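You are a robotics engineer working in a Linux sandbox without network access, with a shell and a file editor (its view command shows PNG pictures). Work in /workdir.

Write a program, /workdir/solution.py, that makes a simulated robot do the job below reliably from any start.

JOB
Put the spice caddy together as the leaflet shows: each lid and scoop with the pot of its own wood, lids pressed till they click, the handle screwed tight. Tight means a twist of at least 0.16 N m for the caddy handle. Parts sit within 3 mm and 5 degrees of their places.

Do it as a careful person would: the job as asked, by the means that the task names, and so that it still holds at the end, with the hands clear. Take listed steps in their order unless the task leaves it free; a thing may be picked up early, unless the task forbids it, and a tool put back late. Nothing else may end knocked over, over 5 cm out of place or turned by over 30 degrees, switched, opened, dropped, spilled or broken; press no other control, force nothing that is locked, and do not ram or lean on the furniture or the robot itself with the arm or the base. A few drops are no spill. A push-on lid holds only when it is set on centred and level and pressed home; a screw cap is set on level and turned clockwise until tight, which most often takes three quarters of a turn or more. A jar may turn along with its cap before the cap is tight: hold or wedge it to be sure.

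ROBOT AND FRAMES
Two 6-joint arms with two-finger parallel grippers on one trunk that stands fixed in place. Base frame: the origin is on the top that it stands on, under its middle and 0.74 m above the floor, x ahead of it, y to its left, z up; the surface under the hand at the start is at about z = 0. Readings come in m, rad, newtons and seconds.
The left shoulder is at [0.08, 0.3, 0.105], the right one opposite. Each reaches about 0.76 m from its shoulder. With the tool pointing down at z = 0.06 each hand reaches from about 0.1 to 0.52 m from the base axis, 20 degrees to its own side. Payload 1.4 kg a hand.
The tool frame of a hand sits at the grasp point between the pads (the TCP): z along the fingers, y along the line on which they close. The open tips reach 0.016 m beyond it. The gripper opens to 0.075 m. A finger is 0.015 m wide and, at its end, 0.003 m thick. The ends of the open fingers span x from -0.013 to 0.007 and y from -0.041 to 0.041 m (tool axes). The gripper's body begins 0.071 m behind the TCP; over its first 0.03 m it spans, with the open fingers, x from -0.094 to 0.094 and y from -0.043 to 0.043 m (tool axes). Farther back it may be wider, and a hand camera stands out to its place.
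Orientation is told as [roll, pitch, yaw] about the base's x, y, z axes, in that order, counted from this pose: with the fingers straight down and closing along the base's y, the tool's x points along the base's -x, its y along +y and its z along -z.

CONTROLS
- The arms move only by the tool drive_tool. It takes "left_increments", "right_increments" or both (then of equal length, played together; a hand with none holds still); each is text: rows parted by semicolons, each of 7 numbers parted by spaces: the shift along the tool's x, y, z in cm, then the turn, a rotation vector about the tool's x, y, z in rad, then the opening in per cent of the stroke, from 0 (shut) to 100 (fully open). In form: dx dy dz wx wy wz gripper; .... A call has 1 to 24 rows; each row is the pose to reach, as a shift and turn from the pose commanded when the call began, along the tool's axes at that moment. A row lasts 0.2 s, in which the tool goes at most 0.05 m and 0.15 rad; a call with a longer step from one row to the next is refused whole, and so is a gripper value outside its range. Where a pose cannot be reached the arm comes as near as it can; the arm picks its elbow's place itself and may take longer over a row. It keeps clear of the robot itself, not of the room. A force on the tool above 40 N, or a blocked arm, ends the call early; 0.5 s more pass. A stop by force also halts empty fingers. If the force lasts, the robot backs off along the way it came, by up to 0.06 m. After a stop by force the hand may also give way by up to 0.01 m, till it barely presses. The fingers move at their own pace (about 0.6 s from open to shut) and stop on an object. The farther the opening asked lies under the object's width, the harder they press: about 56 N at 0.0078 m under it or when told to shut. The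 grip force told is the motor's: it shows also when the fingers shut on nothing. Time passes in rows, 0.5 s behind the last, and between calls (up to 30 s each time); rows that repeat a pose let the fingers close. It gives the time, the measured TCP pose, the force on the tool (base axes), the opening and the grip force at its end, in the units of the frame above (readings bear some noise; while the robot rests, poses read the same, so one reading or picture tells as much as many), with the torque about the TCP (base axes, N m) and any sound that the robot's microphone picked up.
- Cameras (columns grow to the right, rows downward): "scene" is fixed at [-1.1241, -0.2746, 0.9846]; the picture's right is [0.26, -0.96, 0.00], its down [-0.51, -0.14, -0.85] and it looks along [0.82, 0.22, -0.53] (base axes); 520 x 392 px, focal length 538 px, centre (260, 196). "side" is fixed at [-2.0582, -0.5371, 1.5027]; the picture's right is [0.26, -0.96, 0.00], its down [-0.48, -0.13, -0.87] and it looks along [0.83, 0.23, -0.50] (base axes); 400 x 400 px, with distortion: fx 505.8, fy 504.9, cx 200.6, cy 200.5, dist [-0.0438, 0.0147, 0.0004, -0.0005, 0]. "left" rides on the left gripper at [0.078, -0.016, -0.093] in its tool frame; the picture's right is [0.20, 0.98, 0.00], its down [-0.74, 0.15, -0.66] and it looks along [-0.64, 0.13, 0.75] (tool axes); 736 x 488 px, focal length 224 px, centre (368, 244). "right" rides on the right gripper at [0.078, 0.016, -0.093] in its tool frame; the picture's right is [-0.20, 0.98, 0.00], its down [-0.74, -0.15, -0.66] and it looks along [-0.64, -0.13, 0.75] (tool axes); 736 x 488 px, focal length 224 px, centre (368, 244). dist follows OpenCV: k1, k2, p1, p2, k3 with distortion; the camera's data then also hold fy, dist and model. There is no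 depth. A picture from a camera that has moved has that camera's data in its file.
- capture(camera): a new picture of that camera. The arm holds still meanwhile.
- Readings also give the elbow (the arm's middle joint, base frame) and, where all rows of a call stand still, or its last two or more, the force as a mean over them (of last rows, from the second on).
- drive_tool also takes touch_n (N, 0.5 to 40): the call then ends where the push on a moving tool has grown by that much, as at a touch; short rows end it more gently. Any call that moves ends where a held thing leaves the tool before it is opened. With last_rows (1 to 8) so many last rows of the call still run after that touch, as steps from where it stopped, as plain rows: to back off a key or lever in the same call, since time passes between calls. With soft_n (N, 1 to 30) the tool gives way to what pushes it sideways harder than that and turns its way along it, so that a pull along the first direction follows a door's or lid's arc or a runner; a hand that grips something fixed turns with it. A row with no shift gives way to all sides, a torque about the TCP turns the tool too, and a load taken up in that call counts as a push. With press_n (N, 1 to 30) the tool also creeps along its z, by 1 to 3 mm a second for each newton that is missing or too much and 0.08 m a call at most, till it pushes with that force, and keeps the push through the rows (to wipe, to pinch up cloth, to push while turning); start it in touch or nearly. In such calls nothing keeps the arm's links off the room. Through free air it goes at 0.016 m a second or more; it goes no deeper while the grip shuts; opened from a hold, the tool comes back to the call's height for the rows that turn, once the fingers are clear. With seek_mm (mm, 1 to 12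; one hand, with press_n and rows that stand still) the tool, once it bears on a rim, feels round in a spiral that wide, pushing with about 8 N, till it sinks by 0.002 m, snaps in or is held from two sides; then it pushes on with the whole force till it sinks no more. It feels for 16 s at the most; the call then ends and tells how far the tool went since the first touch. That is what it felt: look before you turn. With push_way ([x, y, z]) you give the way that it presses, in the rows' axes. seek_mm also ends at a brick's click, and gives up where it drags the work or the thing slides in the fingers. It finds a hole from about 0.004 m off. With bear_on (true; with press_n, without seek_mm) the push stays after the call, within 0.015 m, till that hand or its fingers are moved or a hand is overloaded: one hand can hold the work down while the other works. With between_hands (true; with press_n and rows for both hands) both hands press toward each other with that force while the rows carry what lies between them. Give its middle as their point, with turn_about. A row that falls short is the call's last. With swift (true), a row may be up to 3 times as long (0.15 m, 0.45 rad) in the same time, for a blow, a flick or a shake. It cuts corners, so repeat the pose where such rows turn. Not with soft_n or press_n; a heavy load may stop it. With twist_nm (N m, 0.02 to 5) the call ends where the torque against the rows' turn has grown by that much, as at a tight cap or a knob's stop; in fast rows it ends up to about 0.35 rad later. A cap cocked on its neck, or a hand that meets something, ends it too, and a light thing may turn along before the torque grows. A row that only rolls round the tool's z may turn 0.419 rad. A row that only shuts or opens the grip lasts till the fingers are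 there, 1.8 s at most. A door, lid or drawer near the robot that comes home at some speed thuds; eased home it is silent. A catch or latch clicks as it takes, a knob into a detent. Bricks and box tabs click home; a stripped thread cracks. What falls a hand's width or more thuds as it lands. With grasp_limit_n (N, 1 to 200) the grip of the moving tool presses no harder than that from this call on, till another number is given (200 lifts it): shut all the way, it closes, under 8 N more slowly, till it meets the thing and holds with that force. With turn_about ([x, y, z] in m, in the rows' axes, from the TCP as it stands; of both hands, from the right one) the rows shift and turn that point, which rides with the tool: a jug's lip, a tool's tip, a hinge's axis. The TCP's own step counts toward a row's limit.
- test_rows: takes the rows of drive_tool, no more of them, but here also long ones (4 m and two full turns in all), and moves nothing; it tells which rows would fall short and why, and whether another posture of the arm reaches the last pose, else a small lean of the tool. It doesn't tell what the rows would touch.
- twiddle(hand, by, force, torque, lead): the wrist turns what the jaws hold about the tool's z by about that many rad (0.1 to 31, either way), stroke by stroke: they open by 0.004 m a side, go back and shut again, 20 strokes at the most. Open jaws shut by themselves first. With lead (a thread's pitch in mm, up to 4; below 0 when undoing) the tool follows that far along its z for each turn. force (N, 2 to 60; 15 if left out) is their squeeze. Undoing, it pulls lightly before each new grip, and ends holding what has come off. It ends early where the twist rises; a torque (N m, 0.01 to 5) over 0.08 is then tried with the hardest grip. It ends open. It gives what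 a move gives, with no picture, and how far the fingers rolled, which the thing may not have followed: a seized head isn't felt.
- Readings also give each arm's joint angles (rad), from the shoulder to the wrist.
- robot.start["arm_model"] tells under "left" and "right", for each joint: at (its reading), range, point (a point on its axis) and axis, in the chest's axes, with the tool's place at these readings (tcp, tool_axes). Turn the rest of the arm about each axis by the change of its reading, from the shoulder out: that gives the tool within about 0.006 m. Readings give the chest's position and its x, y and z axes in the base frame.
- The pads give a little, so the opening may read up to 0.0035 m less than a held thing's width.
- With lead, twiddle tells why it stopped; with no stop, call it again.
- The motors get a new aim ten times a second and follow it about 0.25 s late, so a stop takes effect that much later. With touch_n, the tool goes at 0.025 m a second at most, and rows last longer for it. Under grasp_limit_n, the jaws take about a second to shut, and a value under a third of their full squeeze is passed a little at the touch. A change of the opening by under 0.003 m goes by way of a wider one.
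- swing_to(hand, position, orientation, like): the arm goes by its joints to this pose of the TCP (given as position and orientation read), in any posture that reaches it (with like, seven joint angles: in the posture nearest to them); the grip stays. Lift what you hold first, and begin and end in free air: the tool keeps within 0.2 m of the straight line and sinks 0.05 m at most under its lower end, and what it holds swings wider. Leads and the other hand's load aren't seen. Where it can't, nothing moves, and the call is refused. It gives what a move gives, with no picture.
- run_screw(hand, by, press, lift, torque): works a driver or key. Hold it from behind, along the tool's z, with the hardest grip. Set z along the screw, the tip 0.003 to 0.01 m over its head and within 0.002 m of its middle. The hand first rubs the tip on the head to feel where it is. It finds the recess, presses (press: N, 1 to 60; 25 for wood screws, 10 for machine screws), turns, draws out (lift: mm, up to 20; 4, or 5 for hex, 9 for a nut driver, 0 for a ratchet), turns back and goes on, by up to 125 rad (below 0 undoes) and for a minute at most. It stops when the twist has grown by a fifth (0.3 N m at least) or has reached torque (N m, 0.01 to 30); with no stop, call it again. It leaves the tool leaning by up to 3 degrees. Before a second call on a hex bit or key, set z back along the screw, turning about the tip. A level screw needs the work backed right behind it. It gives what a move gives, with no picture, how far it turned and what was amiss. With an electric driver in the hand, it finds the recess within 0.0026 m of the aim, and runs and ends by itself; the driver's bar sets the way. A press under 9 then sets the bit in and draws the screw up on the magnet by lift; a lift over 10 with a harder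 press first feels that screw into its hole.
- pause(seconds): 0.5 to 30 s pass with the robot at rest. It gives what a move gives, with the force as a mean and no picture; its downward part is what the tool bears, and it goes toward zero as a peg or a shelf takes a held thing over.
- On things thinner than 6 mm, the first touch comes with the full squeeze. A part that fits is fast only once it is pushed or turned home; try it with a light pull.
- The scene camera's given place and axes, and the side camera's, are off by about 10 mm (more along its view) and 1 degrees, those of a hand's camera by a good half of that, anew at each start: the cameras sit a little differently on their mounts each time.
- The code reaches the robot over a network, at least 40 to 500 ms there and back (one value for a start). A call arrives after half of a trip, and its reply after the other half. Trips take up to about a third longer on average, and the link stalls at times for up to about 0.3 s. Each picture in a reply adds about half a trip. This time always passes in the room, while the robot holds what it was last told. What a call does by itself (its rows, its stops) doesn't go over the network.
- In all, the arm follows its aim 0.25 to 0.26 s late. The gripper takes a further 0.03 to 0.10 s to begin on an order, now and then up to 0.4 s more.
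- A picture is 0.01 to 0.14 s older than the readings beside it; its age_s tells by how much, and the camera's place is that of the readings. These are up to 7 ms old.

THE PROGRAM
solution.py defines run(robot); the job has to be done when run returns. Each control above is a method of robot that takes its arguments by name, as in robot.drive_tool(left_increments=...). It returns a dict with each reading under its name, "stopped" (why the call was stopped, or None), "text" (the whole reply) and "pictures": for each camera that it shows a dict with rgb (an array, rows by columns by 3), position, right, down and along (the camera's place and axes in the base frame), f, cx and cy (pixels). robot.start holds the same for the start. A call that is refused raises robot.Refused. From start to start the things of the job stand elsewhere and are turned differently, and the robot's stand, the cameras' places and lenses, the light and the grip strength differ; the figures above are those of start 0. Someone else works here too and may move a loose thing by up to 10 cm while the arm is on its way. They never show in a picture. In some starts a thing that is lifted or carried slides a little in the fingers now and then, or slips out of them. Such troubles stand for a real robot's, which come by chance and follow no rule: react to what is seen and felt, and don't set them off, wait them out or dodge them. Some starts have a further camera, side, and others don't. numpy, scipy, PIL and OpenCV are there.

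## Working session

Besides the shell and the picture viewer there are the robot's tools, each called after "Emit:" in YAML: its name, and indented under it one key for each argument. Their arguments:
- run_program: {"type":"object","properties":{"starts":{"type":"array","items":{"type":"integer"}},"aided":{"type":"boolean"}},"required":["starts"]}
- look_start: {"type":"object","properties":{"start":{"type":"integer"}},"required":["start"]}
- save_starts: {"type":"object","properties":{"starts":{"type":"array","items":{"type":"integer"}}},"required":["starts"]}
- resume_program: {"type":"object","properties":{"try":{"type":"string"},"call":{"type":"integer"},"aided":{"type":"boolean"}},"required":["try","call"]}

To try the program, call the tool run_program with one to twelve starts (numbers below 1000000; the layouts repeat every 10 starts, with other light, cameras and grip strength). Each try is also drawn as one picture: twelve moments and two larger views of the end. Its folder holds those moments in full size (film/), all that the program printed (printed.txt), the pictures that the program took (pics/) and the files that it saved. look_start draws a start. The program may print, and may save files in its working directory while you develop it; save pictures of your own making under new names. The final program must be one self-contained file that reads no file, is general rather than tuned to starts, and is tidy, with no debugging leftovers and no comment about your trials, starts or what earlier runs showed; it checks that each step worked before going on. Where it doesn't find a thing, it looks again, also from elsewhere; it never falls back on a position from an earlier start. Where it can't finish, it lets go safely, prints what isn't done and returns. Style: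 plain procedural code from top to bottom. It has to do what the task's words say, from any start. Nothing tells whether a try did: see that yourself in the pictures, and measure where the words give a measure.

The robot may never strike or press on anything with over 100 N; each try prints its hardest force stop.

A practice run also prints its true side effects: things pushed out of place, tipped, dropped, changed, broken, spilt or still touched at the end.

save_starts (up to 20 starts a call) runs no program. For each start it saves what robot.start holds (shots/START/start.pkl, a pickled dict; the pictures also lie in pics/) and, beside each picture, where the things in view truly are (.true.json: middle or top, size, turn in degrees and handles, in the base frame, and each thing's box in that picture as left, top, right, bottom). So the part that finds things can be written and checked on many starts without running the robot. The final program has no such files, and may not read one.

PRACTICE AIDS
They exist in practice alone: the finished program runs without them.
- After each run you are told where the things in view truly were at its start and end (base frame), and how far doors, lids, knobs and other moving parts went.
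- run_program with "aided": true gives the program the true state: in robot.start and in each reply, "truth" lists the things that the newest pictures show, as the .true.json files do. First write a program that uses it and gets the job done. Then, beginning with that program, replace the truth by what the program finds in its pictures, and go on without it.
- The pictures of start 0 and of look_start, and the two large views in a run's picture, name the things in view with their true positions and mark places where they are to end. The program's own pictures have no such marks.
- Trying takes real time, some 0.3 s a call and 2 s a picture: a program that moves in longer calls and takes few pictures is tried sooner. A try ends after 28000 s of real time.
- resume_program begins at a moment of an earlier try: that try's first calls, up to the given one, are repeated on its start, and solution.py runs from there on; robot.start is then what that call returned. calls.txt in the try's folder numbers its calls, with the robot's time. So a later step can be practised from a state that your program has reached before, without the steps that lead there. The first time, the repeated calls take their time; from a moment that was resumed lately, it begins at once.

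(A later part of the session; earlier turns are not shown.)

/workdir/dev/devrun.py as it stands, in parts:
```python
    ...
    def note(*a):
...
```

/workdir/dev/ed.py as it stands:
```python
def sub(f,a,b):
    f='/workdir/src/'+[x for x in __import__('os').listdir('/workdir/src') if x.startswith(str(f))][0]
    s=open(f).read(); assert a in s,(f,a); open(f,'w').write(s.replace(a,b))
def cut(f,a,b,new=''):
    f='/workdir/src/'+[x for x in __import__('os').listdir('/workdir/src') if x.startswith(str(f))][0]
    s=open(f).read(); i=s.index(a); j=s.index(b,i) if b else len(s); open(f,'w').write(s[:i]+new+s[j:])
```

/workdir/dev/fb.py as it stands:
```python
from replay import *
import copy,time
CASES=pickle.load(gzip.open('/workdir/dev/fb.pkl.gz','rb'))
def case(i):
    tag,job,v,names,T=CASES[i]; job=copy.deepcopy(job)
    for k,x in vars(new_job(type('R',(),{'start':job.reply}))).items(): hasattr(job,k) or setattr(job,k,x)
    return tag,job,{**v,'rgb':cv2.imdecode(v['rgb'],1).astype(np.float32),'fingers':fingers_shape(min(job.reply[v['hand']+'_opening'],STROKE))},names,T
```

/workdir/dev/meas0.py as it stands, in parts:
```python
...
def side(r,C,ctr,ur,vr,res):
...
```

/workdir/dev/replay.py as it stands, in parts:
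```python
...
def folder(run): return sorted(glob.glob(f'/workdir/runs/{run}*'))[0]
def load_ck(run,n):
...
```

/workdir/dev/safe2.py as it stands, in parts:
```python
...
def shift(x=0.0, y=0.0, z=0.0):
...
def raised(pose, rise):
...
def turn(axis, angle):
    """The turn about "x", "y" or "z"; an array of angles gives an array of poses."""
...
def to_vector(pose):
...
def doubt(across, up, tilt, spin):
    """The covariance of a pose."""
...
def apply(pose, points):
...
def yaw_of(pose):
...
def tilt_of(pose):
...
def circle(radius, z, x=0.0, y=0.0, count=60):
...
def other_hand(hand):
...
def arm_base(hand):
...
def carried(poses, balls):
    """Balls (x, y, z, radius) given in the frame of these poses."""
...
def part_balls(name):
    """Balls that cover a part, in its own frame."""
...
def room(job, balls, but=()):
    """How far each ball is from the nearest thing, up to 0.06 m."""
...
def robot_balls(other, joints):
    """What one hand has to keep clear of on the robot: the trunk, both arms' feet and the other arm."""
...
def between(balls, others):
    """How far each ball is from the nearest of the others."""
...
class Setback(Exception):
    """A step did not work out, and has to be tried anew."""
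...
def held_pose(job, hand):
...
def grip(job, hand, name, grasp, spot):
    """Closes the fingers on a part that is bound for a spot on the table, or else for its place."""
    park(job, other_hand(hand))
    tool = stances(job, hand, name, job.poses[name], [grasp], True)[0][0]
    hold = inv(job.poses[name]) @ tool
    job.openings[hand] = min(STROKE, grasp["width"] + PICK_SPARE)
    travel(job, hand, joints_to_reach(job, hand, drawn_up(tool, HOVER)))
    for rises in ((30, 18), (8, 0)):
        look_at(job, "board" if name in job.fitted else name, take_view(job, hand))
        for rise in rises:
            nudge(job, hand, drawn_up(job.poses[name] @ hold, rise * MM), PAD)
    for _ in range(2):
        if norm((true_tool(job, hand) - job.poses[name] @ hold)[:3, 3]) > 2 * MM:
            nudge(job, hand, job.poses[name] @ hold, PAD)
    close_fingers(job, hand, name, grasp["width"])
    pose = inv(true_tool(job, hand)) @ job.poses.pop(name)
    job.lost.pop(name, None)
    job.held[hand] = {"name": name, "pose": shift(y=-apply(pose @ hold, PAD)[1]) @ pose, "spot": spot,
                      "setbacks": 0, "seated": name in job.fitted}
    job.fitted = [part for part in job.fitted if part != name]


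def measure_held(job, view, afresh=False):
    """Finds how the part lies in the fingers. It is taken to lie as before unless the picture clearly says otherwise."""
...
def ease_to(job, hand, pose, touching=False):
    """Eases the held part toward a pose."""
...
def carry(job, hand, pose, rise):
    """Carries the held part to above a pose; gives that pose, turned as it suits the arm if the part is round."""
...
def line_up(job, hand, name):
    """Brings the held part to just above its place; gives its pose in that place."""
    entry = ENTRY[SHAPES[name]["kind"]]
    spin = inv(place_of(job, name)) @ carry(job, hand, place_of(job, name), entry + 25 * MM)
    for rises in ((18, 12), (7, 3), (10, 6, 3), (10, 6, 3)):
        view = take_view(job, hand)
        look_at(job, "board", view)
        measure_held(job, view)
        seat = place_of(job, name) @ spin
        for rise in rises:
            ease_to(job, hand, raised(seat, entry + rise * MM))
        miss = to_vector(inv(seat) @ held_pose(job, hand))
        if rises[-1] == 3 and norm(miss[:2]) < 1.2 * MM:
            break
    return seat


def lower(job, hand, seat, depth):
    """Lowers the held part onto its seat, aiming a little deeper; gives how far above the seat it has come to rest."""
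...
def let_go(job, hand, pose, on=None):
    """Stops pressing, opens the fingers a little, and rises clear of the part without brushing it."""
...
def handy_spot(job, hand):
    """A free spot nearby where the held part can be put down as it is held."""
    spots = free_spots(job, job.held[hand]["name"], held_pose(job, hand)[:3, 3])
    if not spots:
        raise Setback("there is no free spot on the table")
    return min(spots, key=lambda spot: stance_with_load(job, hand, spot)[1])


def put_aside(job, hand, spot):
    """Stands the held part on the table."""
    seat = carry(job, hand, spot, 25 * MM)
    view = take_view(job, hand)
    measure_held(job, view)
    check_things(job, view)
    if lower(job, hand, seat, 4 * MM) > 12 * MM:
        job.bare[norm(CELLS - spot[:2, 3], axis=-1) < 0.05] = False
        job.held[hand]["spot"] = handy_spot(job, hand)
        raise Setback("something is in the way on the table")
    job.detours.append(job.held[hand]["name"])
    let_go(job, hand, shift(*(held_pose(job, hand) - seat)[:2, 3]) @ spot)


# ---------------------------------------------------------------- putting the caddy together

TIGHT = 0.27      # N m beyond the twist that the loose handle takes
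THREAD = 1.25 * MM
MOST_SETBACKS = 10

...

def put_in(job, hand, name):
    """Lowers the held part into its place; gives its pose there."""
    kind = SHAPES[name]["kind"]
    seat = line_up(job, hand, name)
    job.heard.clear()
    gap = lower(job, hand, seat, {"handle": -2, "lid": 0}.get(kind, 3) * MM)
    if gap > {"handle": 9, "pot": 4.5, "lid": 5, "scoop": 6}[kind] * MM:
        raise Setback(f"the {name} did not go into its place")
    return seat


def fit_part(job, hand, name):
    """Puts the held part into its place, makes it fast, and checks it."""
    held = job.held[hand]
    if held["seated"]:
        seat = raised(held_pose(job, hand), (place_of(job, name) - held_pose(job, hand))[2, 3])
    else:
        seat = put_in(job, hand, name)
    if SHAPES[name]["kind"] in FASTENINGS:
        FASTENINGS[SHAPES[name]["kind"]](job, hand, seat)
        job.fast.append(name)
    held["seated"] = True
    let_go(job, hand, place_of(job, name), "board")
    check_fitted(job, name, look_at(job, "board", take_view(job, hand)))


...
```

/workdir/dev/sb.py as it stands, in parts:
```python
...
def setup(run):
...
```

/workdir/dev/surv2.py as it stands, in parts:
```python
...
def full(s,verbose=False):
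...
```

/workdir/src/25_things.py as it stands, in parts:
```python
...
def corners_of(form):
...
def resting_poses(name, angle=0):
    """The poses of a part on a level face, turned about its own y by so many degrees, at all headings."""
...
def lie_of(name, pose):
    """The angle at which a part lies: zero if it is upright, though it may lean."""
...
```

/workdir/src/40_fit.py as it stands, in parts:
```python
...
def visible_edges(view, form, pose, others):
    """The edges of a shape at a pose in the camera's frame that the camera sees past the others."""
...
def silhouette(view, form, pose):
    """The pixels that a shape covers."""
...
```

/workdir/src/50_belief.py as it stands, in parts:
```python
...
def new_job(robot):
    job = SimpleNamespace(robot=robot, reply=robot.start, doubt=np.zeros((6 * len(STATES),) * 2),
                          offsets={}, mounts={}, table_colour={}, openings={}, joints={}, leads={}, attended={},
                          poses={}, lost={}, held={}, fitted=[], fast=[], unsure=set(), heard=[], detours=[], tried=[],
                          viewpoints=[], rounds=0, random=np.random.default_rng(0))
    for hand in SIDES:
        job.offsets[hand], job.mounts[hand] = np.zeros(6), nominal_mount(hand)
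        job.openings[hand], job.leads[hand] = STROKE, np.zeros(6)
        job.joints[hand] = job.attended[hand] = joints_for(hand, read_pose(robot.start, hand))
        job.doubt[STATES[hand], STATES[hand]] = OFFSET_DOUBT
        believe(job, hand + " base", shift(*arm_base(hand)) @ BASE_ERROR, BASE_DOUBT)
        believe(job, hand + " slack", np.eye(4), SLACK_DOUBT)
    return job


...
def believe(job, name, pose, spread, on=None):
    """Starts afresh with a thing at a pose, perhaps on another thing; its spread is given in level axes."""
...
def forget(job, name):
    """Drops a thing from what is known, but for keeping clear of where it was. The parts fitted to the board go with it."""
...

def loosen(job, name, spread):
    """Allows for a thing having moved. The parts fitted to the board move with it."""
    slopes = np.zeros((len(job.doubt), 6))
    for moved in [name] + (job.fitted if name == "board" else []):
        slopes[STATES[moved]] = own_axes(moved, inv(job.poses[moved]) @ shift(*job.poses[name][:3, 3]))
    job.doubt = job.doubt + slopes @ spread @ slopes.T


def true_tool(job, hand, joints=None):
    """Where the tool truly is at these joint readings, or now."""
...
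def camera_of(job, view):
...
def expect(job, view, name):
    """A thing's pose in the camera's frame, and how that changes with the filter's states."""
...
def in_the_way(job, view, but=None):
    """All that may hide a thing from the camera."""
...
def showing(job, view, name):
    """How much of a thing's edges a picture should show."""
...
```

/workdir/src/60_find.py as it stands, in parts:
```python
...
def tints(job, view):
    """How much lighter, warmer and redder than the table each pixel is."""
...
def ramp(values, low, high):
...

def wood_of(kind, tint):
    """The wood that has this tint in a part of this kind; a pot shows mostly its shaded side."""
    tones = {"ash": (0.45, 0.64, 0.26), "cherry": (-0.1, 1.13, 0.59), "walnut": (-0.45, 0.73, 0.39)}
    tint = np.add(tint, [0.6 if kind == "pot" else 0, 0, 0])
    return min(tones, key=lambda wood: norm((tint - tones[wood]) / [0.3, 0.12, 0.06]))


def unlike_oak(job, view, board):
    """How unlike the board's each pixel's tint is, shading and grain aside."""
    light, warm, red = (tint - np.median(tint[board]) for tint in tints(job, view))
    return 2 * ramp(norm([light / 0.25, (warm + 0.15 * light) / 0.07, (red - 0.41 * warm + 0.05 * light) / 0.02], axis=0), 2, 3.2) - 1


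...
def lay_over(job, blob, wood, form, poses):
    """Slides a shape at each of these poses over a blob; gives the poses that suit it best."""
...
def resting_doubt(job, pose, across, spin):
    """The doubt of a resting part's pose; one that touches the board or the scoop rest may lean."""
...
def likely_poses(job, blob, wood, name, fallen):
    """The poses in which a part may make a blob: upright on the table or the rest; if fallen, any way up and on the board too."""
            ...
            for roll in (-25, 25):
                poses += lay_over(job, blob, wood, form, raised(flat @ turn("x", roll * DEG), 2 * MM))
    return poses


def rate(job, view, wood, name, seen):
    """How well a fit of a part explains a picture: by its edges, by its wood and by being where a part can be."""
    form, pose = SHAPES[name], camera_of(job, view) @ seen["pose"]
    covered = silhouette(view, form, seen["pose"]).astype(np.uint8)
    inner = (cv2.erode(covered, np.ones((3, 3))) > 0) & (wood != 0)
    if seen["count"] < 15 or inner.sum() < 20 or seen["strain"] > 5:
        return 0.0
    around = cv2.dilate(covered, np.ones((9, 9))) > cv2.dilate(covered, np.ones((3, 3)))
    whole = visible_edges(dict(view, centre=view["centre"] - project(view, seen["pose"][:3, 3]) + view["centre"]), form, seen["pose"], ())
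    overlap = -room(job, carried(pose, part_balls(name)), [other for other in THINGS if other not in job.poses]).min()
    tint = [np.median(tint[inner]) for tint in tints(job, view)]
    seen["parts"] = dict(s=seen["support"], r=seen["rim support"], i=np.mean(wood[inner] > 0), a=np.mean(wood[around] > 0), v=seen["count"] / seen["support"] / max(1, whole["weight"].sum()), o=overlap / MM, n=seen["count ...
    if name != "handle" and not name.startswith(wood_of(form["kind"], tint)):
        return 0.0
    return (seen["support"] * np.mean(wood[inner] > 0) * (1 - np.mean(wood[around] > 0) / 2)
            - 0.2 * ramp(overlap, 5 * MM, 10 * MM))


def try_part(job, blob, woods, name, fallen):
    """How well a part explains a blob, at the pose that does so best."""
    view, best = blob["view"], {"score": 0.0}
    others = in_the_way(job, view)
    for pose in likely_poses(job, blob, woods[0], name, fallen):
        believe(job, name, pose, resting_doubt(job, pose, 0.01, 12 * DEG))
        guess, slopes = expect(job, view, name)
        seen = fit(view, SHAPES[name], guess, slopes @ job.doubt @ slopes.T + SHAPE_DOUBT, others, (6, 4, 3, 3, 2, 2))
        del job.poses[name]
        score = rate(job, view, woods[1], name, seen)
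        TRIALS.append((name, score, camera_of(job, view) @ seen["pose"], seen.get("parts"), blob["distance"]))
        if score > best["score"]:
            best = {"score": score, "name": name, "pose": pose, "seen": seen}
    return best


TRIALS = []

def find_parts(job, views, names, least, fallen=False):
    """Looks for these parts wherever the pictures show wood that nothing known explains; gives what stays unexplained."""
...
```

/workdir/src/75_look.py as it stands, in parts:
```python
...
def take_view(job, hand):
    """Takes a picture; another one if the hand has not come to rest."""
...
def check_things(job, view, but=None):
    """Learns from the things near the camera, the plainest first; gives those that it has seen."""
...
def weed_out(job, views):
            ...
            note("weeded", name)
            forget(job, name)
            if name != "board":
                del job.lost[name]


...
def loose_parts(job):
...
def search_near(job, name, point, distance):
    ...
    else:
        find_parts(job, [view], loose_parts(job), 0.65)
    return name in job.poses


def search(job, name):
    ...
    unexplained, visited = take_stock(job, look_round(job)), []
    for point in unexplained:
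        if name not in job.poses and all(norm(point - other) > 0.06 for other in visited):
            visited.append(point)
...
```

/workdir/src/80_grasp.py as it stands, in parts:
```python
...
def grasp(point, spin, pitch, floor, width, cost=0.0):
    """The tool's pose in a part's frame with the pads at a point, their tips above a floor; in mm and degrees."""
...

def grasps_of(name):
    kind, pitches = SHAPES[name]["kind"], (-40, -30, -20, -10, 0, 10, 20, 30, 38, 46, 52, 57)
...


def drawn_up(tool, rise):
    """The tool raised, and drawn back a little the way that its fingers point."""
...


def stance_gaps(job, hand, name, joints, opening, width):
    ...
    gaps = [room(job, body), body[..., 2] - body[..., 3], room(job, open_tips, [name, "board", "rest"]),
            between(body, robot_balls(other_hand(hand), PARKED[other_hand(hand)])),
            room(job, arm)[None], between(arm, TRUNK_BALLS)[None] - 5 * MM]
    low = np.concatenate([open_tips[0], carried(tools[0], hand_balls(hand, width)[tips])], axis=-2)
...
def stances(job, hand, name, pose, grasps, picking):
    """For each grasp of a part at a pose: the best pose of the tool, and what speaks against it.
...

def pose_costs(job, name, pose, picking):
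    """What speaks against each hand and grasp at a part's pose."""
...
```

```bash
cd /workdir/dev; export OMP_NUM_THREADS=1 OPENBLAS_NUM_THREADS=1; for k in scoop lid pot handle; do echo == $k; python fb2.py $k; done
```

```text
== scoop
0 a 24 0 | - | 
0 c 24 0 | 0.75 s0.77 r0.96 i1.00 a0.07 v0.73 o 3 n 63 L0 | 0.83 s0.88 r1.00 i1.00 a0.11 v0.49 o 1 n 32 L183
0 w 24 0 | - | 0.75 s0.85 r1.00 i0.90 a0.05 v0.51 o 3 n 22 L183
1 a 24 0 | 0.62 s0.84 r0.88 i0.90 a0.35 v0.79 o 3 n 95 L0 | 0.61 s0.72 r1.00 i0.89 a0.11 v0.83 o 1 n 55 L183
1 c 24 0 | 0.75 s0.89 r0.92 i1.00 a0.31 v0.87 o 4 n106 L0 | 0.59 s0.72 r1.00 i0.99 a0.33 v0.67 o 5 n 42 L183
1 w 24 0 | - | 0.50 s0.68 r0.81 i0.86 a0.29 v0.78 o 5 n 73 L0
2 a 24 0 | 0.59 s0.83 r1.00 i0.89 a0.39 v0.89 o 2 n 57 L0 | 
2 c 24 0 | 0.35 s0.46 r0.42 i0.95 a0.39 v0.99 o 0 n 50 L0 | 
2 w 24 0 | 0.58 s0.82 r0.94 i0.89 a0.40 v0.35 o-1 n 40 L0 | 0.53 s0.76 r1.00 i0.87 a0.38 v0.41 o-1 n 28 L183
3 a 24 0 | - | 
3 c 24 0 | - | 
3 w 24 0 | 0.48 s0.58 r0.70 i0.88 a0.14 v0.51 o 3 n 25 L0 | 
4 a 24 0 | 0.78 s0.96 r1.00 i0.86 a0.12 v0.86 o 3 n 82 L0 | 0.70 s0.87 r1.00 i0.87 a0.11 v0.67 o 6 n 37 L183
4 c 24 0 | 0.75 s0.88 r1.00 i0.99 a0.27 v0.81 o 4 n 71 L0 | 0.78 s0.94 r1.00 i1.00 a0.34 v0.49 o 4 n 30 L183
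4 w 24 0 | 0.78 s0.83 r0.98 i0.97 a0.07 v0.79 o 4 n 68 L0 | 0.56 s0.70 r1.00 i0.95 a0.06 v0.91 o 7 n 45 L183
5 a 24 0 | 0.58 s0.83 r1.00 i0.78 a0.22 v0.50 o-0 n 28 L0 | 
5 c 24 0 | 0.59 s0.73 r0.95 i1.00 a0.37 v0.81 o 4 n 52 L0 | 0.54 s0.61 r1.00 i0.99 a0.20 v0.63 o 3 n 22 L183
5 w 24 0 | 0.30 s0.45 r0.49 i0.77 a0.24 v0.91 o 3 n 52 L0 | 0.46 s0.59 r1.00 i0.83 a0.13 v0.58 o-0 n 17 L183
6 a 24 0 | - | 
6 c 24 0 | 0.75 s0.88 r1.00 i0.97 a0.25 v0.41 o 1 n 49 L0 | 0.56 s0.77 r1.00 i0.89 a0.36 v0.24 o 3 n 17 L183
6 w 24 0 | 0.52 s0.78 r0.94 i0.74 a0.20 v0.89 o 2 n 66 L0 | 0.49 s0.69 r1.00 i0.76 a0.15 v0.87 o 1 n 39 L183
7 a 24 0 | 0.30 s0.41 r0.56 i0.79 a0.10 v0.32 o 4 n 18 L0 | 
7 c 24 0 | - | 0.49 s0.55 r0.61 i0.95 a0.14 v0.53 o 5 n 27 L0
7 w 24 0 | - | 
8 a 24 0 | - | 0.48 s0.61 r1.00 i0.85 a0.18 v0.44 o 2 n 26 L183
8 c 24 0 | 0.47 s0.70 r0.78 i0.99 a0.46 v0.81 o 7 n 49 L0 | 0.46 s0.59 r1.00 i0.96 a0.38 v0.87 o 5 n 29 L183
8 w 24 0 | 0.41 s0.50 r0.47 i0.90 a0.17 v0.90 o 3 n 59 L0 | 0.71 s0.80 r1.00 i0.93 a0.09 v0.44 o 1 n 31 L183
9 a 24 0 | 0.40 s0.71 r0.62 i0.84 a0.33 v0.85 o 7 n 78 L0 | 0.64 s0.87 r1.00 i0.84 a0.25 v0.50 o 4 n 36 L183
9 c 24 0 | 0.70 s0.90 r0.95 i0.99 a0.44 v0.84 o 3 n103 L0 | 0.73 s0.93 r1.00 i1.00 a0.43 v0.36 o 0 n 31 L183
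9 w 24 0 | 0.44 s0.57 r0.56 i0.79 a0.04 v0.65 o 2 n 54 L0 | 0.58 s0.73 r1.00 i0.82 a0.07 v0.70 o 1 n 51 L183
10 w 26 6 | - | 
11 w 26 6 | 0.36 s0.52 r0.61 i0.87 a0.41 v0.95 o 2 n 57 L0 | 0.55 s0.69 r1.00 i0.97 a0.34 v1.00 o-2 n 59 L183
12 c  7 0 | 0.92 s0.92 r0.95 i1.00 a0.00 v1.01 o-2 n 78 L0 | 0.83 s0.83 r1.00 i1.00 a0.01 v1.00 o 1 n 42 L183
13 c  7 0 | 0.97 s0.98 r0.95 i1.00 a0.00 v0.99 o-1 n122 L0 | 0.93 s0.94 r1.00 i1.00 a0.02 v1.00 o 0 n 77 L183
14 a  7 0 | 0.75 s0.93 r0.98 i1.00 a0.38 v1.00 o 1 n 97 L0 | 0.56 s0.72 r1.00 i1.00 a0.40 v0.80 o 5 n 37 L183
15 a  7 0 | 0.94 s0.96 r0.98 i1.00 a0.05 v0.92 o 1 n 92 L0 | 0.67 s0.69 r1.00 i0.99 a0.02 v0.96 o-0 n 42 L183
28 w 27 0 | 0.79 s0.85 r0.84 i0.98 a0.08 v0.97 o 2 n 69 L0 | 0.49 s0.60 r1.00 i0.94 a0.26 v1.00 o 2 n 33 L183
29 w 27 0 | 0.56 s0.69 r0.76 i0.95 a0.31 v0.73 o 5 n 59 L0 | 
30 c 41 2 | 0.49 s0.63 r0.76 i1.00 a0.46 v0.99 o 1 n 74 L0 | 0.48 s0.63 r1.00 i1.00 a0.48 v1.00 o 1 n 46 L183
31 c 41 2 | - | 0.53 s0.66 r0.60 i1.00 a0.39 v0.89 o 2 n 71 L0
44 w  7 0 | 0.95 s0.95 r0.95 i1.00 a0.00 v0.99 o 1 n 84 L0 | 0.73 s0.74 r1.00 i0.99 a0.00 v0.88 o 1 n 35 L183
45 w  7 0 | 0.93 s0.94 r0.95 i1.00 a0.02 v1.00 o 0 n120 L0 | 0.73 s0.73 r1.00 i1.00 a0.00 v0.92 o-0 n 52 L183
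46 c  7 0 | 0.68 s0.72 r1.00 i1.00 a0.13 v1.00 o-22 n 56 L0 | 0.65 s0.73 r1.00 i1.00 a0.23 v1.00 o-24 n 39 L183
47 c  7 0 | 0.77 s0.85 r1.00 i0.98 a0.15 v1.00 o-22 n 99 L0 | 0.63 s0.74 r1.00 i0.98 a0.25 v0.99 o-23 n 58 L183
48 a  7 0 | 0.91 s0.91 r1.00 i1.00 a0.00 v1.00 o-15 n 76 L0 | 0.64 s0.66 r1.00 i0.98 a0.01 v1.00 o-13 n 34 L183
49 a  7 0 | 0.94 s0.94 r0.98 i1.00 a0.01 v1.00 o-15 n124 L0 | 0.86 s0.89 r1.00 i1.00 a0.06 v1.00 o-12 n 74 L183
64 w  7 0 | 0.93 s0.94 r1.00 i1.00 a0.00 v0.99 o-4 n 80 L0 | 0.71 s0.73 r1.00 i0.98 a0.04 v1.00 o-5 n 41 L183
65 w  7 0 | 0.96 s0.97 r0.98 i0.99 a0.00 v1.00 o-3 n125 L0 | 0.72 s0.75 r1.00 i0.99 a0.05 v1.00 o-4 n 62 L183
66 c 14 133 | 0.82 s0.90 r1.00 i1.00 a0.17 v1.00 o 0 n 56 L183 | 
67 c 14 133 | - | 
68 a  7 0 | 0.39 s0.50 r0.55 i0.99 a0.42 v0.99 o-10 n 48 L0 | 0.47 s0.64 r1.00 i0.98 a0.52 v1.00 o-7 n 40 L183
69 a  7 0 | 0.57 s0.76 r1.00 i1.00 a0.52 v1.00 o-9 n 71 L0 | 
84 w  7 0 | 0.85 s0.88 r0.88 i0.96 a0.00 v1.00 o-27 n 84 L0 | 0.74 s0.78 r1.00 i0.96 a0.05 v1.00 o-27 n 50 L183
85 w  7 0 | 0.94 s0.96 r1.00 i0.98 a0.00 v1.00 o-27 n100 L0 | 0.68 s0.72 r1.00 i0.97 a0.05 v1.00 o-28 n 49 L183
86 c  7 0 | 0.87 s0.94 r0.95 i1.00 a0.16 v1.00 o-6 n 84 L0 | 0.62 s0.67 r1.00 i1.00 a0.14 v1.00 o-8 n 36 L183
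87 c  7 0 | 0.85 s0.94 r0.96 i1.00 a0.18 v1.00 o-6 n118 L0 | 0.63 s0.73 r1.00 i1.00 a0.28 v1.01 o-4 n 60 L183
100 w  7 0 | 0.85 s0.88 r0.94 i0.97 a0.00 v1.00 o-36 n 93 L0 | 0.73 s0.77 r1.00 i0.97 a0.03 v1.00 o-35 n 53 L183
101 w  7 0 | 0.85 s0.87 r0.89 i0.97 a0.00 v1.00 o-36 n102 L0 | 0.72 s0.75 r1.00 i0.97 a0.03 v1.00 o-36 n 57 L183
102 c 26 4 | 0.78 s0.83 r1.00 i1.00 a0.10 v0.79 o 2 n 61 L0 | 0.70 s0.77 r1.00 i1.00 a0.18 v0.57 o 2 n 27 L183
103 c 26 4 | - | 
104 a 27 6 | 0.78 s0.86 r1.00 i0.96 a0.10 v0.98 o 2 n 56 L0 | 0.49 s0.54 r1.00 i0.97 a0.13 v0.87 o 2 n 21 L183
105 a 27 6 | 0.78 s0.96 r1.00 i0.98 a0.33 v0.95 o 2 n108 L0 | 
118 a 24 0 | 0.47 s0.55 r0.60 i0.93 a0.16 v1.02 o-0 n 69 L0 | 
118 c 24 0 | 0.78 s0.92 r0.96 i1.00 a0.30 v0.47 o 4 n 61 L0 | 0.73 s0.86 r1.00 i1.00 a0.29 v0.56 o 1 n 44 L183
118 w 24 0 | - | 
119 a 24 0 | 0.74 s0.85 r0.80 i0.94 a0.13 v0.84 o 3 n 34 L0 | 0.49 s0.57 r1.00 i0.95 a0.16 v0.94 o 2 n 18 L183
119 c 24 0 | 0.63 s0.71 r0.95 i1.00 a0.22 v0.90 o 4 n 41 L0 | 0.47 s0.58 r0.87 i0.92 a0.19 v0.92 o 5 n 26 L0
119 w 24 0 | 0.36 s0.46 r0.44 i0.95 a0.33 v0.92 o 5 n 40 L0 | 0.50 s0.61 r1.00 i0.93 a0.22 v0.90 o 1 n 20 L183
120 a 24 0 | - | 
120 c 24 0 | - | 
120 w 24 0 | 0.26 s0.38 r0.31 i0.79 a0.28 v0.75 o 3 n 29 L0 | 
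121 a 24 0 | - | 
121 c 24 0 | - | 
121 w 24 0 | 0.49 s0.70 r0.92 i0.97 a0.54 v0.68 o 4 n 53 L0 | 
122 a  7 177 | 0.98 s0.98 r1.00 i1.00 a0.00 v1.01 o-55 n 86 L183 | 0.63 s0.65 r0.59 i0.98 a0.02 v1.00 o-55 n 86 L0
123 a  7 177 | 0.92 s0.92 r1.00 i1.00 a0.00 v1.00 o-54 n 60 L183 | 0.60 s0.63 r0.47 i1.00 a0.10 v1.00 o-54 n 65 L0
124 a  7 177 | 0.80 s0.81 r1.00 i0.99 a0.00 v1.00 o-55 n 43 L183 | 0.52 s0.54 r0.56 i0.98 a0.04 v1.00 o-53 n 44 L0
125 a  7 177 | 0.76 s0.76 r1.00 i1.00 a0.00 v1.00 o-54 n 42 L183 | 
126 a  7 177 | 0.90 s0.91 r1.00 i0.99 a0.00 v1.00 o-54 n 50 L183 | 0.46 s0.52 r0.49 i0.93 a0.13 v1.00 o-53 n 45 L0
127 a  7 177 | 0.81 s0.85 r1.00 i0.96 a0.00 v0.84 o-54 n 68 L183 | 0.60 s0.64 r0.60 i0.95 a0.02 v0.86 o-57 n 80 L0
128 a  7 177 | 0.94 s0.94 r1.00 i1.00 a0.00 v0.71 o-54 n 64 L183 | 0.69 s0.72 r0.73 i0.99 a0.06 v0.59 o-55 n 60 L0
== lid
17 w 30 0 | 0.96 s0.96 r1.00 i1.00 a0.00 v1.00 o 2 n 63 L0 | 0.88 s0.88 r1.00 i1.00 a0.00 v0.83 o 2 n 52 L127
19 c 43 27 | 0.60 s0.96 r1.00 i1.00 a0.76 v1.00 o 2 n 57 L0 | 
21 a 16 0 | 0.89 s0.89 r1.00 i1.00 a0.00 v1.00 o-36 n 55 L0 | 0.65 s0.70 r1.00 i0.93 a0.00 v1.02 o-50 n 46 L127
33 w 16 0 | 0.91 s0.94 r1.00 i1.00 a0.06 v1.00 o-7 n 60 L0 | 0.54 s0.59 r1.00 i0.92 a0.00 v1.00 o-14 n 37 L127
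35 c 43 27 | 0.88 s1.00 r1.00 i1.00 a0.24 v0.56 o 2 n 34 L0 | 0.82 s0.93 r1.00 i1.00 a0.24 v0.56 o 2 n 32 L180
37 a 16 0 | 0.97 s0.97 r1.00 i1.00 a0.00 v1.00 o-58 n 61 L0 | 0.53 s0.56 r1.00 i0.95 a0.00 v1.00 o-50 n 43 L180
51 w 36 0 | 0.89 s1.00 r1.00 i1.00 a0.22 v0.90 o 2 n 55 L0 | 0.64 s0.87 r1.00 i1.00 a0.28 v0.85 o 8 n 44 L180
53 c 36 180 | 0.75 s0.89 r1.00 i1.00 a0.30 v1.00 o 2 n 55 L180 | 0.78 s0.92 r1.00 i1.00 a0.31 v1.00 o 2 n 57 L127
55 a 30 0 | 0.98 s0.98 r1.00 i1.00 a0.00 v1.00 o 1 n 66 L0 | 0.91 s0.91 r1.00 i1.00 a0.00 v0.73 o 2 n 51 L127
71 w 16 0 | 0.87 s0.90 r1.00 i1.00 a0.08 v0.85 o 2 n 47 L0 | 0.49 s0.54 r1.00 i0.96 a0.10 v0.82 o-4 n 27 L127
73 c 18 129 | 0.98 s1.00 r1.00 i1.00 a0.04 v1.00 o-41 n 61 L127 | 
75 a 20 10 | 0.99 s0.99 r1.00 i1.00 a0.00 v0.87 o 1 n 63 L0 | 0.46 s0.49 r1.00 i0.93 a0.01 v1.05 o-2 n 35 L180
89 w 17 125 | 0.99 s1.00 r1.00 i1.00 a0.00 v1.00 o-52 n 69 L127 | 
91 c 18 129 | 1.00 s1.00 r1.00 i1.00 a0.00 v1.00 o-60 n 63 L127 | 
93 a 22 21 | 0.26 s0.31 r1.00 i0.99 a0.30 v1.00 o-49 n 18 L0 | 
107 c 22 27 | - | 
109 a 41 15 | 0.48 s0.60 r1.00 i0.99 a0.33 v1.01 o 5 n 45 L0 | 
== pot
23 w 23 90 | 0.96 s0.99 r1.00 i0.97 a0.00 v0.71 o-6 n 47 L90 | 0.46 s0.48 r1.00 i0.97 a0.02 v0.86 o-21 n 26 L180
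25 c 26 90 | 1.00 s1.00 r1.00 i1.00 a0.00 v1.00 o-24 n 68 L90 | 0.45 s0.48 r1.00 i0.97 a0.07 v1.00 o-32 n 34 L180
39 c 26 90 | 1.00 s1.00 r1.00 i1.00 a0.00 v1.00 o-53 n 48 L90 | 
41 a 25 180 | 0.95 s0.96 r1.00 i1.00 a0.03 v0.79 o-10 n 54 L180 | 0.67 s0.68 r0.37 i1.00 a0.03 v0.86 o-10 n 60 L0
57 w 23 90 | 0.76 s0.86 r1.00 i0.95 a0.13 v1.00 o 0 n 68 L90 | 
59 c 26 90 | 0.93 s0.93 r1.00 i1.00 a0.00 v1.00 o-2 n 59 L90 | 0.58 s0.61 r1.00 i0.97 a0.06 v1.00 o-4 n 40 L180
61 a 28 90 | 0.97 s0.97 r1.00 i1.00 a0.00 v1.00 o-4 n 66 L90 | 0.45 s0.66 r1.00 i0.78 a0.24 v0.46 o-60 n 27 L90
77 w 37 116 | 0.19 s0.44 r1.00 i0.91 a0.05 v0.70 o10 n 23 L90 | 
79 c 44 159 | 0.70 s0.93 r1.00 i1.00 a0.26 v0.76 o 8 n 45 L180 | 0.65 s0.68 r1.00 i0.96 a0.01 v1.00 o-5 n 48 L90
81 a 27 90 | 0.43 s0.44 r1.00 i1.00 a0.08 v0.85 o-0 n 24 L90 | 0.61 s0.61 r1.00 i0.99 a0.00 v1.00 o-0 n 42 L90
95 w 23 90 | 1.00 s1.00 r1.00 i1.00 a0.00 v1.00 o-20 n 63 L90 | 
97 c 26 90 | 0.75 s0.76 r1.00 i1.00 a0.02 v0.93 o-5 n 33 L90 | 0.62 s0.67 r1.00 i0.95 a0.04 v0.83 o 4 n 29 L90
99 a 25 0 | 0.81 s0.81 r1.00 i0.99 a0.00 v1.00 o-8 n 78 L0 | 0.65 s0.65 r1.00 i1.00 a0.00 v1.00 o-8 n 42 L180
111 w 23 90 | 0.78 s0.80 r0.43 i0.98 a0.00 v1.00 o-13 n 97 L90 | 
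113 c 26 90 | 0.71 s0.82 r1.00 i1.00 a0.27 v1.00 o-1 n 88 L90 | 
115 a 50 13 | 0.00 s0.62 r0.67 i0.86 a0.20 v0.84 o 9 n 64 L0 | 0.53 s0.73 r1.00 i0.83 a0.23 v0.69 o 5 n 38 L180
== handle
27 h 56 0 | 0.98 s0.98 r1.00 i1.00 a0.00 v1.00 o-5 n 93 L0 | 0.52 s0.62 r1.00 i0.89 a0.11 v1.00 o 2 n 40 L88
43 h 35 88 | - | 
63 h 15 88 | 0.81 s0.89 r1.00 i1.00 a0.17 v1.00 o-8 n 71 L88 | 0.58 s0.68 r1.00 i0.85 a0.01 v0.60 o 2 n 28 L88
83 h 15 88 | 0.99 s0.99 r1.00 i1.00 a0.00 v1.00 o-60 n 98 L88 | 
117 h 56 0 | - | 
```

```bash
cd /workdir/dev; export OMP_NUM_THREADS=1 OPENBLAS_NUM_THREADS=1; cat > t8.py <<'E'
from sb import *
for run in [os.path.basename(d) for d in sorted(glob.glob('/workdir/runs/02[248]_*'))]:
    N=open(folder(run)+'/notes.txt').read().splitlines(); n=int([l for l in N if 'STEP' in l][0].split()[0])
    job,views,T=setup(run); j2=load_ck(run,n); j2.table_colour=job.table_colour; out={}
    for name in ('handle','ash lid','walnut lid','cherry lid'):
        if name not in j2.poses: continue
        for v in views:
            P=inv(camera_of(j2,v))@j2.poses[name]
            if showing(j2,v,name)<25: continue
            seen=fit(v,SHAPES[name],P,doubt(.004,.003,.01,.01),in_the_way(j2,v,name))
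            if seen['support']<.7: continue
            m=cv2.erode(silhouette(v,SHAPES[name],seen['pose']).astype(np.uint8),np.ones((3,3)))>0
            if m.sum()>20: out.setdefault(name,[]).append([np.median(t[m]) for t in tints(job,v)])
    print(run[-3:],' '.join(f"{k[0]}:{np.min(x,0).round(2)}{np.max(x,0).round(2)}" for k,x in out.items() if k[0] in 'ha'),flush=True)
E
python t8.py
```

```text
t50 h:[-0.23  0.9   0.39][-0.12  0.98  0.42] a:[0.33 0.62 0.23][0.59 0.67 0.26]
t53 h:[-0.35  0.89  0.4 ][-0.2   1.02  0.43] a:[0.48 0.64 0.26][0.48 0.64 0.26]
t55 h:[-0.59  0.98  0.42][-0.17  1.03  0.44] a:[0.5  0.65 0.25][0.55 0.67 0.27]
t56 h:[-0.39  0.95  0.43][-0.21  1.06  0.45] a:[0.48 0.52 0.19][0.52 0.6  0.23]
t57 h:[-0.36  0.96  0.43][0.17 1.03 0.45] a:[0.37 0.67 0.26][0.5  0.69 0.27]
t58 h:[-0.51  0.92  0.4 ][-0.2   0.99  0.42] a:[0.38 0.58 0.23][0.39 0.65 0.26]
t59 h:[-0.31  0.93  0.41][-0.15  1.02  0.44] a:[0.42 0.64 0.26][0.6  0.67 0.26]
t70 h:[-0.29  0.93  0.4 ][-0.17  1.01  0.45] a:[0.33 0.66 0.26][0.5  0.69 0.27]
t71 h:[-0.16  1.02  0.43][-0.05  1.07  0.45] a:[0.42 0.67 0.26][0.55 0.7  0.27]
t72 h:[-0.43  0.89  0.41][0.02 1.01 0.44] a:[0.51 0.63 0.25][0.64 0.66 0.26]
t73 h:[-0.23  0.9   0.4 ][-0.09  1.03  0.44] a:[0.58 0.61 0.24][0.58 0.61 0.24]
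t74 h:[-0.79  0.96  0.41][-0.31  1.01  0.43] a:[0.35 0.62 0.24][0.53 0.69 0.28]
t75 h:[-0.56  0.96  0.41][-0.14  1.01  0.45] a:[0.45 0.63 0.25][0.56 0.66 0.27]
t76 h:[-0.39  0.98  0.41][-0.08  1.04  0.44] a:[0.33 0.45 0.17][0.57 0.62 0.25]
t77 h:[-0.29  0.97  0.41][0.14 1.01 0.45] a:[0.37 0.64 0.25][0.56 0.67 0.26]
t78 h:[-0.49  0.88  0.39][-0.3   0.96  0.41]
t79 h:[-0.44  0.83  0.38][0.02 1.03 0.44] a:[0.49 0.66 0.26][0.56 0.68 0.27]
101 h:[-0.3   0.98  0.41][-0.16  1.03  0.43] a:[0.32 0.66 0.26][0.57 0.7  0.28]
102 h:[-0.71  0.88  0.41][-0.    1.04  0.45] a:[0.43 0.64 0.26][0.55 0.67 0.26]
103 h:[-0.22  0.92  0.4 ][-0.14  1.02  0.43] a:[0.5  0.63 0.25][0.5  0.63 0.25]
106 h:[0.45 0.52 0.2 ][0.45 0.52 0.2 ] a:[0.35 0.64 0.26][0.35 0.64 0.26]
107 h:[-0.23  0.97  0.43][0.13 1.03 0.44] a:[0.37 0.68 0.27][0.54 0.7  0.28]
```

```bash
cd /workdir/dev; export OMP_NUM_THREADS=1 OPENBLAS_NUM_THREADS=1; cat > e.py <<'E'
from ed import *
cut(60,'def wood_of','def unlike_oak','''def has_its_wood(name, tint):
    """Whether a part's own wood suits a tint best. Only the handle is of oak; a pot shows mostly its shaded side."""
    tones = {"ash": (0.45, 0.64, 0.26), "cherry": (-0.1, 1.13, 0.59), "walnut": (-0.45, 0.73, 0.39)}
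    tones.update({name: (-0.3, 0.95, 0.42)} if name == "handle" else {})
    tint = np.add(tint, [0.6 if SHAPES[name]["kind"] == "pot" else 0, 0, 0])
    return name.startswith(min(tones, key=lambda wood: norm((tint - tones[wood]) / [0.3, 0.12, 0.06])))


''')
cut(60,'def rate(','def find_parts','''def rate(job, view, wood, name, seen):
    """How well a fit of a part explains a picture: by its edges, by its wood and by how likely such a pose is."""
    form, pose = SHAPES[name], camera_of(job, view) @ seen["pose"]
    covered = silhouette(view, form, seen["pose"]).astype(np.uint8)
    inner = (cv2.erode(covered, np.ones((3, 3))) > 0) & (wood != 0)
    if seen["count"] < 15 or inner.sum() < 20 or seen["strain"] > 5:
        return 0.0
    if not has_its_wood(name, [np.median(tint[inner]) for tint in tints(job, view)]):
        return 0.0
    around = cv2.dilate(covered, np.ones((9, 9))) > cv2.dilate(covered, np.ones((3, 3)))
    in_view = seen["count"] / seen["support"] / visible_edges(view, form, seen["pose"], ())["weight"].sum()
    overlap = -room(job, carried(pose, part_balls(name)), [other for other in THINGS if other not in job.poses]).min()
    misses = sum(missed == name and norm(point - pose[:3, 3]) < 0.03 for missed, point in job.misses)
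    return (seen["support"] * seen["rim support"] ** 0.4 * in_view ** 0.3
            * np.mean(wood[inner] > 0) * (1 - 0.4 * np.mean(wood[around] > 0))
            - 0.2 * ramp(overlap, 5 * MM, 10 * MM) - 0.08 * (lie_of(name, pose) > 0) - 0.06 * misses)


def try_part(job, blob, woods, name, fallen):
    """How well a part explains a blob, at the pose that does so best."""
    view, best = blob["view"], {"score": 0.0}
    others = in_the_way(job, view)
    for pose in likely_poses(job, blob, woods[0], name, fallen):
        believe(job, name, pose, resting_doubt(job, pose, 0.01, 12 * DEG))
        guess, slopes = expect(job, view, name)
        seen = fit(view, SHAPES[name], guess, slopes @ job.doubt @ slopes.T + SHAPE_DOUBT, others, (6, 4, 3, 3, 2, 2))
        del job.poses[name]
        score = rate(job, view, woods[1], name, seen)
        if score > best["score"]:
            best = {"score": score, "name": name, "pose": pose, "seen": seen}
    return best


''')
sub(60,'''                poses += lay_over(job, blob, wood, form, raised(flat @ turn("x", roll * DEG), 2 * MM))
''','''                poses += lay_over(job, blob, wood, form, raised(flat @ turn("x", roll * DEG), 2 * MM))
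    if fallen and "board" in job.poses and norm((job.poses["board"] @ PLACES[name])[:3, 3] - blob["foot"]) < 0.07:
        poses.append(job.poses["board"] @ PLACES[name])
''')
sub(50,'detours=[], tried=[],','detours=[], tried=[],\n                          misses=[],')
sub(50,'''misses=[],
                          viewpoints''','misses=[], viewpoints')
sub(50,'''def loosen(''','''def miss(job, name):
    """Forgets a thing that has not turned out to be as it was thought; the same find will count for less."""
    job.misses.append((name, job.poses[name][:3, 3]))
    job.tried.clear()
    forget(job, name)


def loosen('''.replace('def miss(','def give_up_on('))
sub(90,'''    forget(job, name)
    job.tried.clear()
''','''    give_up_on(job, name)
''')
sub(75,'''        find_parts(job, [view], loose_parts(job), 0.65)
''','''        for least in (0.8, 0.62):
            find_parts(job, [view], loose_parts(job), least, fallen=True)
''')
sub(75,'''    for point in unexplained:
''','''    if "board" in job.poses:
        unexplained += list(apply(job.poses["board"], [(-0.07, -0.02, 0), (0.07, -0.02, 0)]))
    for point in unexplained:
''')
E
python e.py; cat > fb3.py <<'E'
"finder outcome on the bench cases"
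from fb import *
def mid(n,P): c=corners_of(SHAPES[n]); return apply(P,(c.min(0)+c.max(0))/2)
def ok(n,P,t): return norm(mid(n,P)-t['centre'])<.018 and abs(tilt_of(P)/DEG-t['tilt'])<25 and ('scoop' not in n or abs((yaw_of(P)/DEG-t['yaw']+180)%360-180)<20 or t['tilt']>100)
out=[]
for i in (map(int,sys.argv[1:]) if sys.argv[1:] else range(len(CASES))):
    tag,job,v,names,T=case(i)
    if not sys.argv[1:] and len(names)==1 and i<118 and i%2==0 and 'scoop' not in names[0]: continue
    NOTES.clear()
    for least in (.8,.62): find_parts(job,[v],names,least,True)
    for n in names:
        sc=[x.split()[-3] for x in NOTES if x.startswith('found '+n)]
        out.append(f"{i}{n[0]}{n.split()[-1][0]}:"+('-' if n not in job.poses else ('' if ok(n,job.poses[n],T[n]) else 'WRONG L%d '%lie_of(n,job.poses[n]))+sc[0]))
print(' '.join(out))
E
(timeout 1500 python fb3.py > fb3.out 2>&1 &); sleep 1; echo started
```

```text
started
```

```bash
cd /workdir/dev; cat > e.py <<'E'
from ed import *
cut(80,'def grasps_of','def drawn_up','''def grasps_of(name, lie=0):
    """The ways to hold a part that stands upright, or that lies at an angle."""
    kind, pitches = SHAPES[name]["kind"], (-40, -30, -20, -10, 0, 10, 20, 30, 38, 46, 52, 57)
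    across = 2 * WOODS[name.split()[0]][0] if kind in ("pot", "lid") else 32
    if lie:
        x, z, width = {"handle": (0, 95, across), "pot": (0, 25, across), "lid": (0, 8, across), "scoop": (-26, 5.5, 18)}[kind]
        level = turn("y", lie * DEG)
        floor = apply(level, corners_of(SHAPES[name]))[:, 2].min() / MM + 2.5
        holds = [grasp(apply(level, (x, 0, z)), spin, pitch, floor, width) for spin in (0, 180) for pitch in pitches]
        return [dict(hold, pose=inv(level) @ hold["pose"]) for hold in holds]
    if kind == "handle":
        return [grasp((0, 0, 95), 0, pitch, 0, across) for pitch in pitches + (62, 68)]
    if kind == "pot":
        return [grasp((0, 0, height), 0, pitch, 0, across, cost) for height, cost in ((33, 0.0), (42, 0.5)) for pitch in pitches]
    if kind == "lid":
        return [grasp((0, 0, 24), 0, pitch, 16, 18.4) for pitch in pitches]
    holds = ((-9.5, 180, 4, 15, 0.0), (19.5, 0, 7, 30, 0.5), (19.5, 180, 7, 30, 0.5), (-26, 0, 3.5, 18, 1.2), (-26, 180, 3.5, 18, 1.2))
    return [grasp((x, 0, 0), spin, pitch, floor, width, cost) for x, spin, floor, width, cost in holds for pitch in pitches[:-1]]


''')
sub(80,'''            between(body, robot_balls(other_hand(hand), PARKED[other_hand(hand)])),
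''','''            between(body, robot_balls(other_hand(hand), PARKED[other_hand(hand)])) - 5 * MM,
''')
cut(80,'def pose_costs',None,'''def pose_costs(job, name, pose, grasps, picking):
    """What speaks against each hand and grasp at a part's pose."""
    return np.array([stances(job, hand, name, pose, grasps, picking)[1] for hand in SIDES])


def free_spots(job, name, near, lie):
    """Poses near a point at which a part could be put down on the open table; one that had fallen over is turned to right it."""
    inland = cv2.erode(job.table.astype(np.uint8), np.ones((29, 29))) > 0
    points = CELLS[::8, ::8][(inland & (cv2.blur(job.bare.astype(np.float32), (15, 15)) > 0.6))[::8, ::8]]
    balls = np.c_[points, np.full(len(points), 0.01), np.full(len(points), 0.03)]
    good = (room(job, balls, [name]) > 0.03) & (between(balls, robot_balls("right", PARKED["right"])) > 0.03)
    good &= np.abs(norm(points - arm_base("left")[:2], axis=1) - 0.35) < 0.17
    points = points[good][np.argsort(norm(points[good] - near[:2], axis=1))][:40:2]
    angles = RIGHTING[SHAPES[name]["kind"]].get(lie, [0])
    return [shift(*point) @ pose for point in points for angle in angles for pose in resting_poses(name, angle)[::3]]


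def plan_move(job, name, goal):
    """The hand and the grasp for a part, and the spot on the way to its goal where it is put down, if any."""
    pose, detour = job.poses[name], 3 + 6 * job.detours.count(name)
    lie = lie_of(name, pose)
    grasps = grasps_of(name, lie)
    extra = np.array([grasp["cost"] for grasp in grasps])
    here, there = pose_costs(job, name, pose, grasps, True), 2 * pose_costs(job, name, goal, grasps, False)
    for side, index in job.tried:  # what has just failed is less likely to be chosen again
        here[side] += 0.5 + 1.5 * (np.arange(len(grasps)) == index)
    plans = [((here + there + extra).min(), here + there + extra, None)]
    if lie:
        for spot in free_spots(job, name, pose[:3, 3], lie):
            costs = here + pose_costs(job, name, spot, grasps, False) + 3 * tilt_of(spot)
            plans.append((costs.min(), costs, spot))
    elif plans[0][0] > 1 + detour + here.min() + there.min():
        for spot in free_spots(job, name, pose[:3, 3], lie):
            halfway = pose_costs(job, name, spot, grasps, True) + extra
            plans.append((detour + (here + halfway).min() + (halfway + there).min(), here + halfway, spot))
    cost, costs, spot = min(plans, key=lambda plan: plan[0])
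    if not np.isfinite(cost):
        give_up_on(job, name)
        raise Setback(f"no hand can take the {name} to its place")
    hand, index = np.unravel_index(np.argmin(costs), costs.shape)
    job.tried.append((hand, index))
    note("plan", name, list(SIDES)[hand], index, "direct" if spot is None else (spot[:2, 3] * 100, round(tilt_of(spot) / DEG)), round(plans[0][0], 1), round(cost, 1), round(here.min(), 1), round(there.min(), 1), lie)
    return list(SIDES)[hand], grasps[index], spot
''')
sub(90,'''    pose = inv(true_tool(job, hand)) @ job.poses.pop(name)
''','''    lie = lie_of(name, job.poses[name])
    pose = inv(true_tool(job, hand)) @ job.poses.pop(name)
''')
sub(90,'''"spot": spot,
''','''"lie": lie, "spot": spot,
''')
sub(90,'''held_pose(job, hand)[:3, 3])
    if not spots''','''held_pose(job, hand)[:3, 3], job.held[hand]["lie"])
    if not spots''')
sub(90,'''    miss = to_vector(inv(seat) @ held_pose(job, hand))
    note("lowered", miss / [MM, MM, MM, DEG, DEG, DEG])
    return miss[2]
''','''    note("lowered", to_vector(inv(seat) @ held_pose(job, hand)) / [MM, MM, MM, DEG, DEG, DEG])
    return (held_pose(job, hand) - seat)[2, 3]
''')
cut(90,'def put_aside',None,'''def put_aside(job, hand, spot):
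    """Puts the held part on the table. One that is let go at a tilt falls over, and has to be found again."""
    name, seat = job.held[hand]["name"], carry(job, hand, spot, 25 * MM)
    view = take_view(job, hand)
    with suppress(Setback):
        measure_held(job, view)
    check_things(job, view)
    if lower(job, hand, seat, 4 * MM) > 12 * MM:
        job.bare[norm(CELLS - spot[:2, 3], axis=-1) < 0.05] = False
        job.held[hand]["spot"] = handy_spot(job, hand)
        raise Setback("something is in the way on the table")
    job.detours.append(name)
    let_go(job, hand, shift(*(held_pose(job, hand) - seat)[:2, 3]) @ spot)
    if tilt_of(spot) > 5 * DEG:
        forget(job, name)
''')
cut(95,'def put_in(','def fit_part','''def put_in(job, hand, name):
    """Lowers the held part into its place, and all round that as long as it lands on a rim; gives its pose there."""
    kind = SHAPES[name]["kind"]
    seat = line_up(job, hand, name)
    job.heard.clear()
    for aside in [np.zeros(3), *circle(1.8, 0, count=6)[[0, 3, 1, 4, 2, 5]]]:
        aim = shift(*aside) @ seat
        if aside.any():
            ease_to(job, hand, raised(aim, ENTRY[kind] + 3 * MM))
        gap = lower(job, hand, aim, {"handle": -2, "lid": 0}.get(kind, 3) * MM)
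        if gap < {"handle": 9, "pot": 4.5, "lid": 5, "scoop": 6}[kind] * MM:
            return aim
    raise Setback(f"the {name} did not go into its place")


''')
sub(95,'MOST_SETBACKS = 10','MOST_SETBACKS = 14')
E
python e.py; cat plan0.py; sleep 400; cat fb3.out
```

```text
from replay import *
import time
def mkjob(s):
    old=pickle.load(open(f'job{s}.pkl','rb')); job=new_job(type('R',(),{'start':shots(f'006_start{s}')[0]['state']}))
    for k in('poses','offsets','mounts','table','bare','reply'): setattr(job,k,getattr(old,k))
    job.poses={n:p for n,p in job.poses.items()}
    for h in SIDES: job.joints[h]=PARKED[h]; job.poses.setdefault(h+' base',shift(*arm_base(h))@BASE_ERROR); job.poses[h+' slack']=np.eye(4)
    return job
if __name__=='__main__':
  for s in map(int,sys.argv[1:]):
    job=mkjob(s); out=[]; t0=time.time()
    for n in PLACES:
        goal=job.poses['board']@PLACES[n]; o=n[0]+n.split()[-1][:3]+':'
        for k in range(3):
            job.tried.clear()
            try: h,g,P=plan_move(job,n,goal)
            except Setback: o+='FAIL'; break
            G=g['pose']; o+='%s%d%s'%(h[0].upper(),round(np.arcsin(-G[2,0])/DEG),{.5:'b',1.2:'e'}.get(g['cost'],''))+'(%s)'%NOTES[-1].split()[-3]
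            job.openings[h]=min(STROKE,g['width']+PICK_SPARE); q=joints_to_reach(job,h,drawn_up(stances(job,h,n,job.poses[n],[g],True)[0][0],HOVER))
            if find_route(job,h,PARKED[h],q) is None: o+='NOROUTE'
            if P is None: break
            o+='@%d,%d'%tuple(P[:2,3]*100)
            job.poses[n]=P; job.detours.append(n)
        job.poses[n]=goal; out.append(o)
    print(s,' '.join(out),round(time.time()-t0))
```

```bash
cd /workdir/dev; sleep 300; cat fb3.out; pgrep -f fb3.py
```

```text
0as:0.76 0cs:0.66 0ws:- 1as:- 1cs:0.72 1ws:- 2as:- 2cs:0.64 2ws:- 3as:- 3cs:- 3ws:- 4as:0.75 4cs:0.73 4ws:0.72 5as:- 5cs:- 5ws:- 6as:- 6cs:0.65 6ws:- 7as:0.68 7cs:- 7ws:- 8as:- 8cs:0.65 8ws:- 9as:0.7 9cs:0.68 9ws:- 10ws:- 11ws:- 12cs:0.9 13cs:0.95 14as:0.78 15as:0.91 17wl:0.96 19cl:0.67 21al:0.89 23wp:0.78 25cp:0.92 27hh:0.98 28ws:0.74 29ws:- 30cs:- 31cs:- 33wl:0.92 35cl:0.89 37al:0.97 39cp:0.92 41ap:0.81 43hh:- 44ws:0.92 45ws:0.91 46cs:0.67 47cs:0.79 48as:0.91 49as:0.93 51wl:0.88 53cl:WRONG L127 0.74 55al:0.98 57wp:0.69 59cp:0.85 61ap:0.89 63hh:0.75 64ws:0.93 65ws:0.95 66cs:0.75 67cs:- 68as:- 69as:- 71wl:0.87 73cl:0.9 75al:0.95 77wp:- 79cp:- 81ap:- 83hh:0.91 84ws:0.81 85ws:0.94 86cs:0.86 87cs:0.85 89wl:0.91 91cl:0.92 93al:- 95wp:0.92 97cp:0.66 99ap:0.81 100ws:0.83 101ws:0.81 102cs:0.74 103cs:- 104as:0.78 105as:0.79 107cl:- 109al:- 111wp:- 113cp:0.65 115ap:- 117hh:- 118as:0.66 118cs:0.76 118ws:- 119as:0.65 119cs:- 119ws:- 120as:- 120cs:- 120ws:- 121as:- 121cs:0.69 121ws:- 122as:0.9 123as:0.84 124as:0.68 125as:0.69 126as:0.82 127as:0.74 128as:0.86
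```

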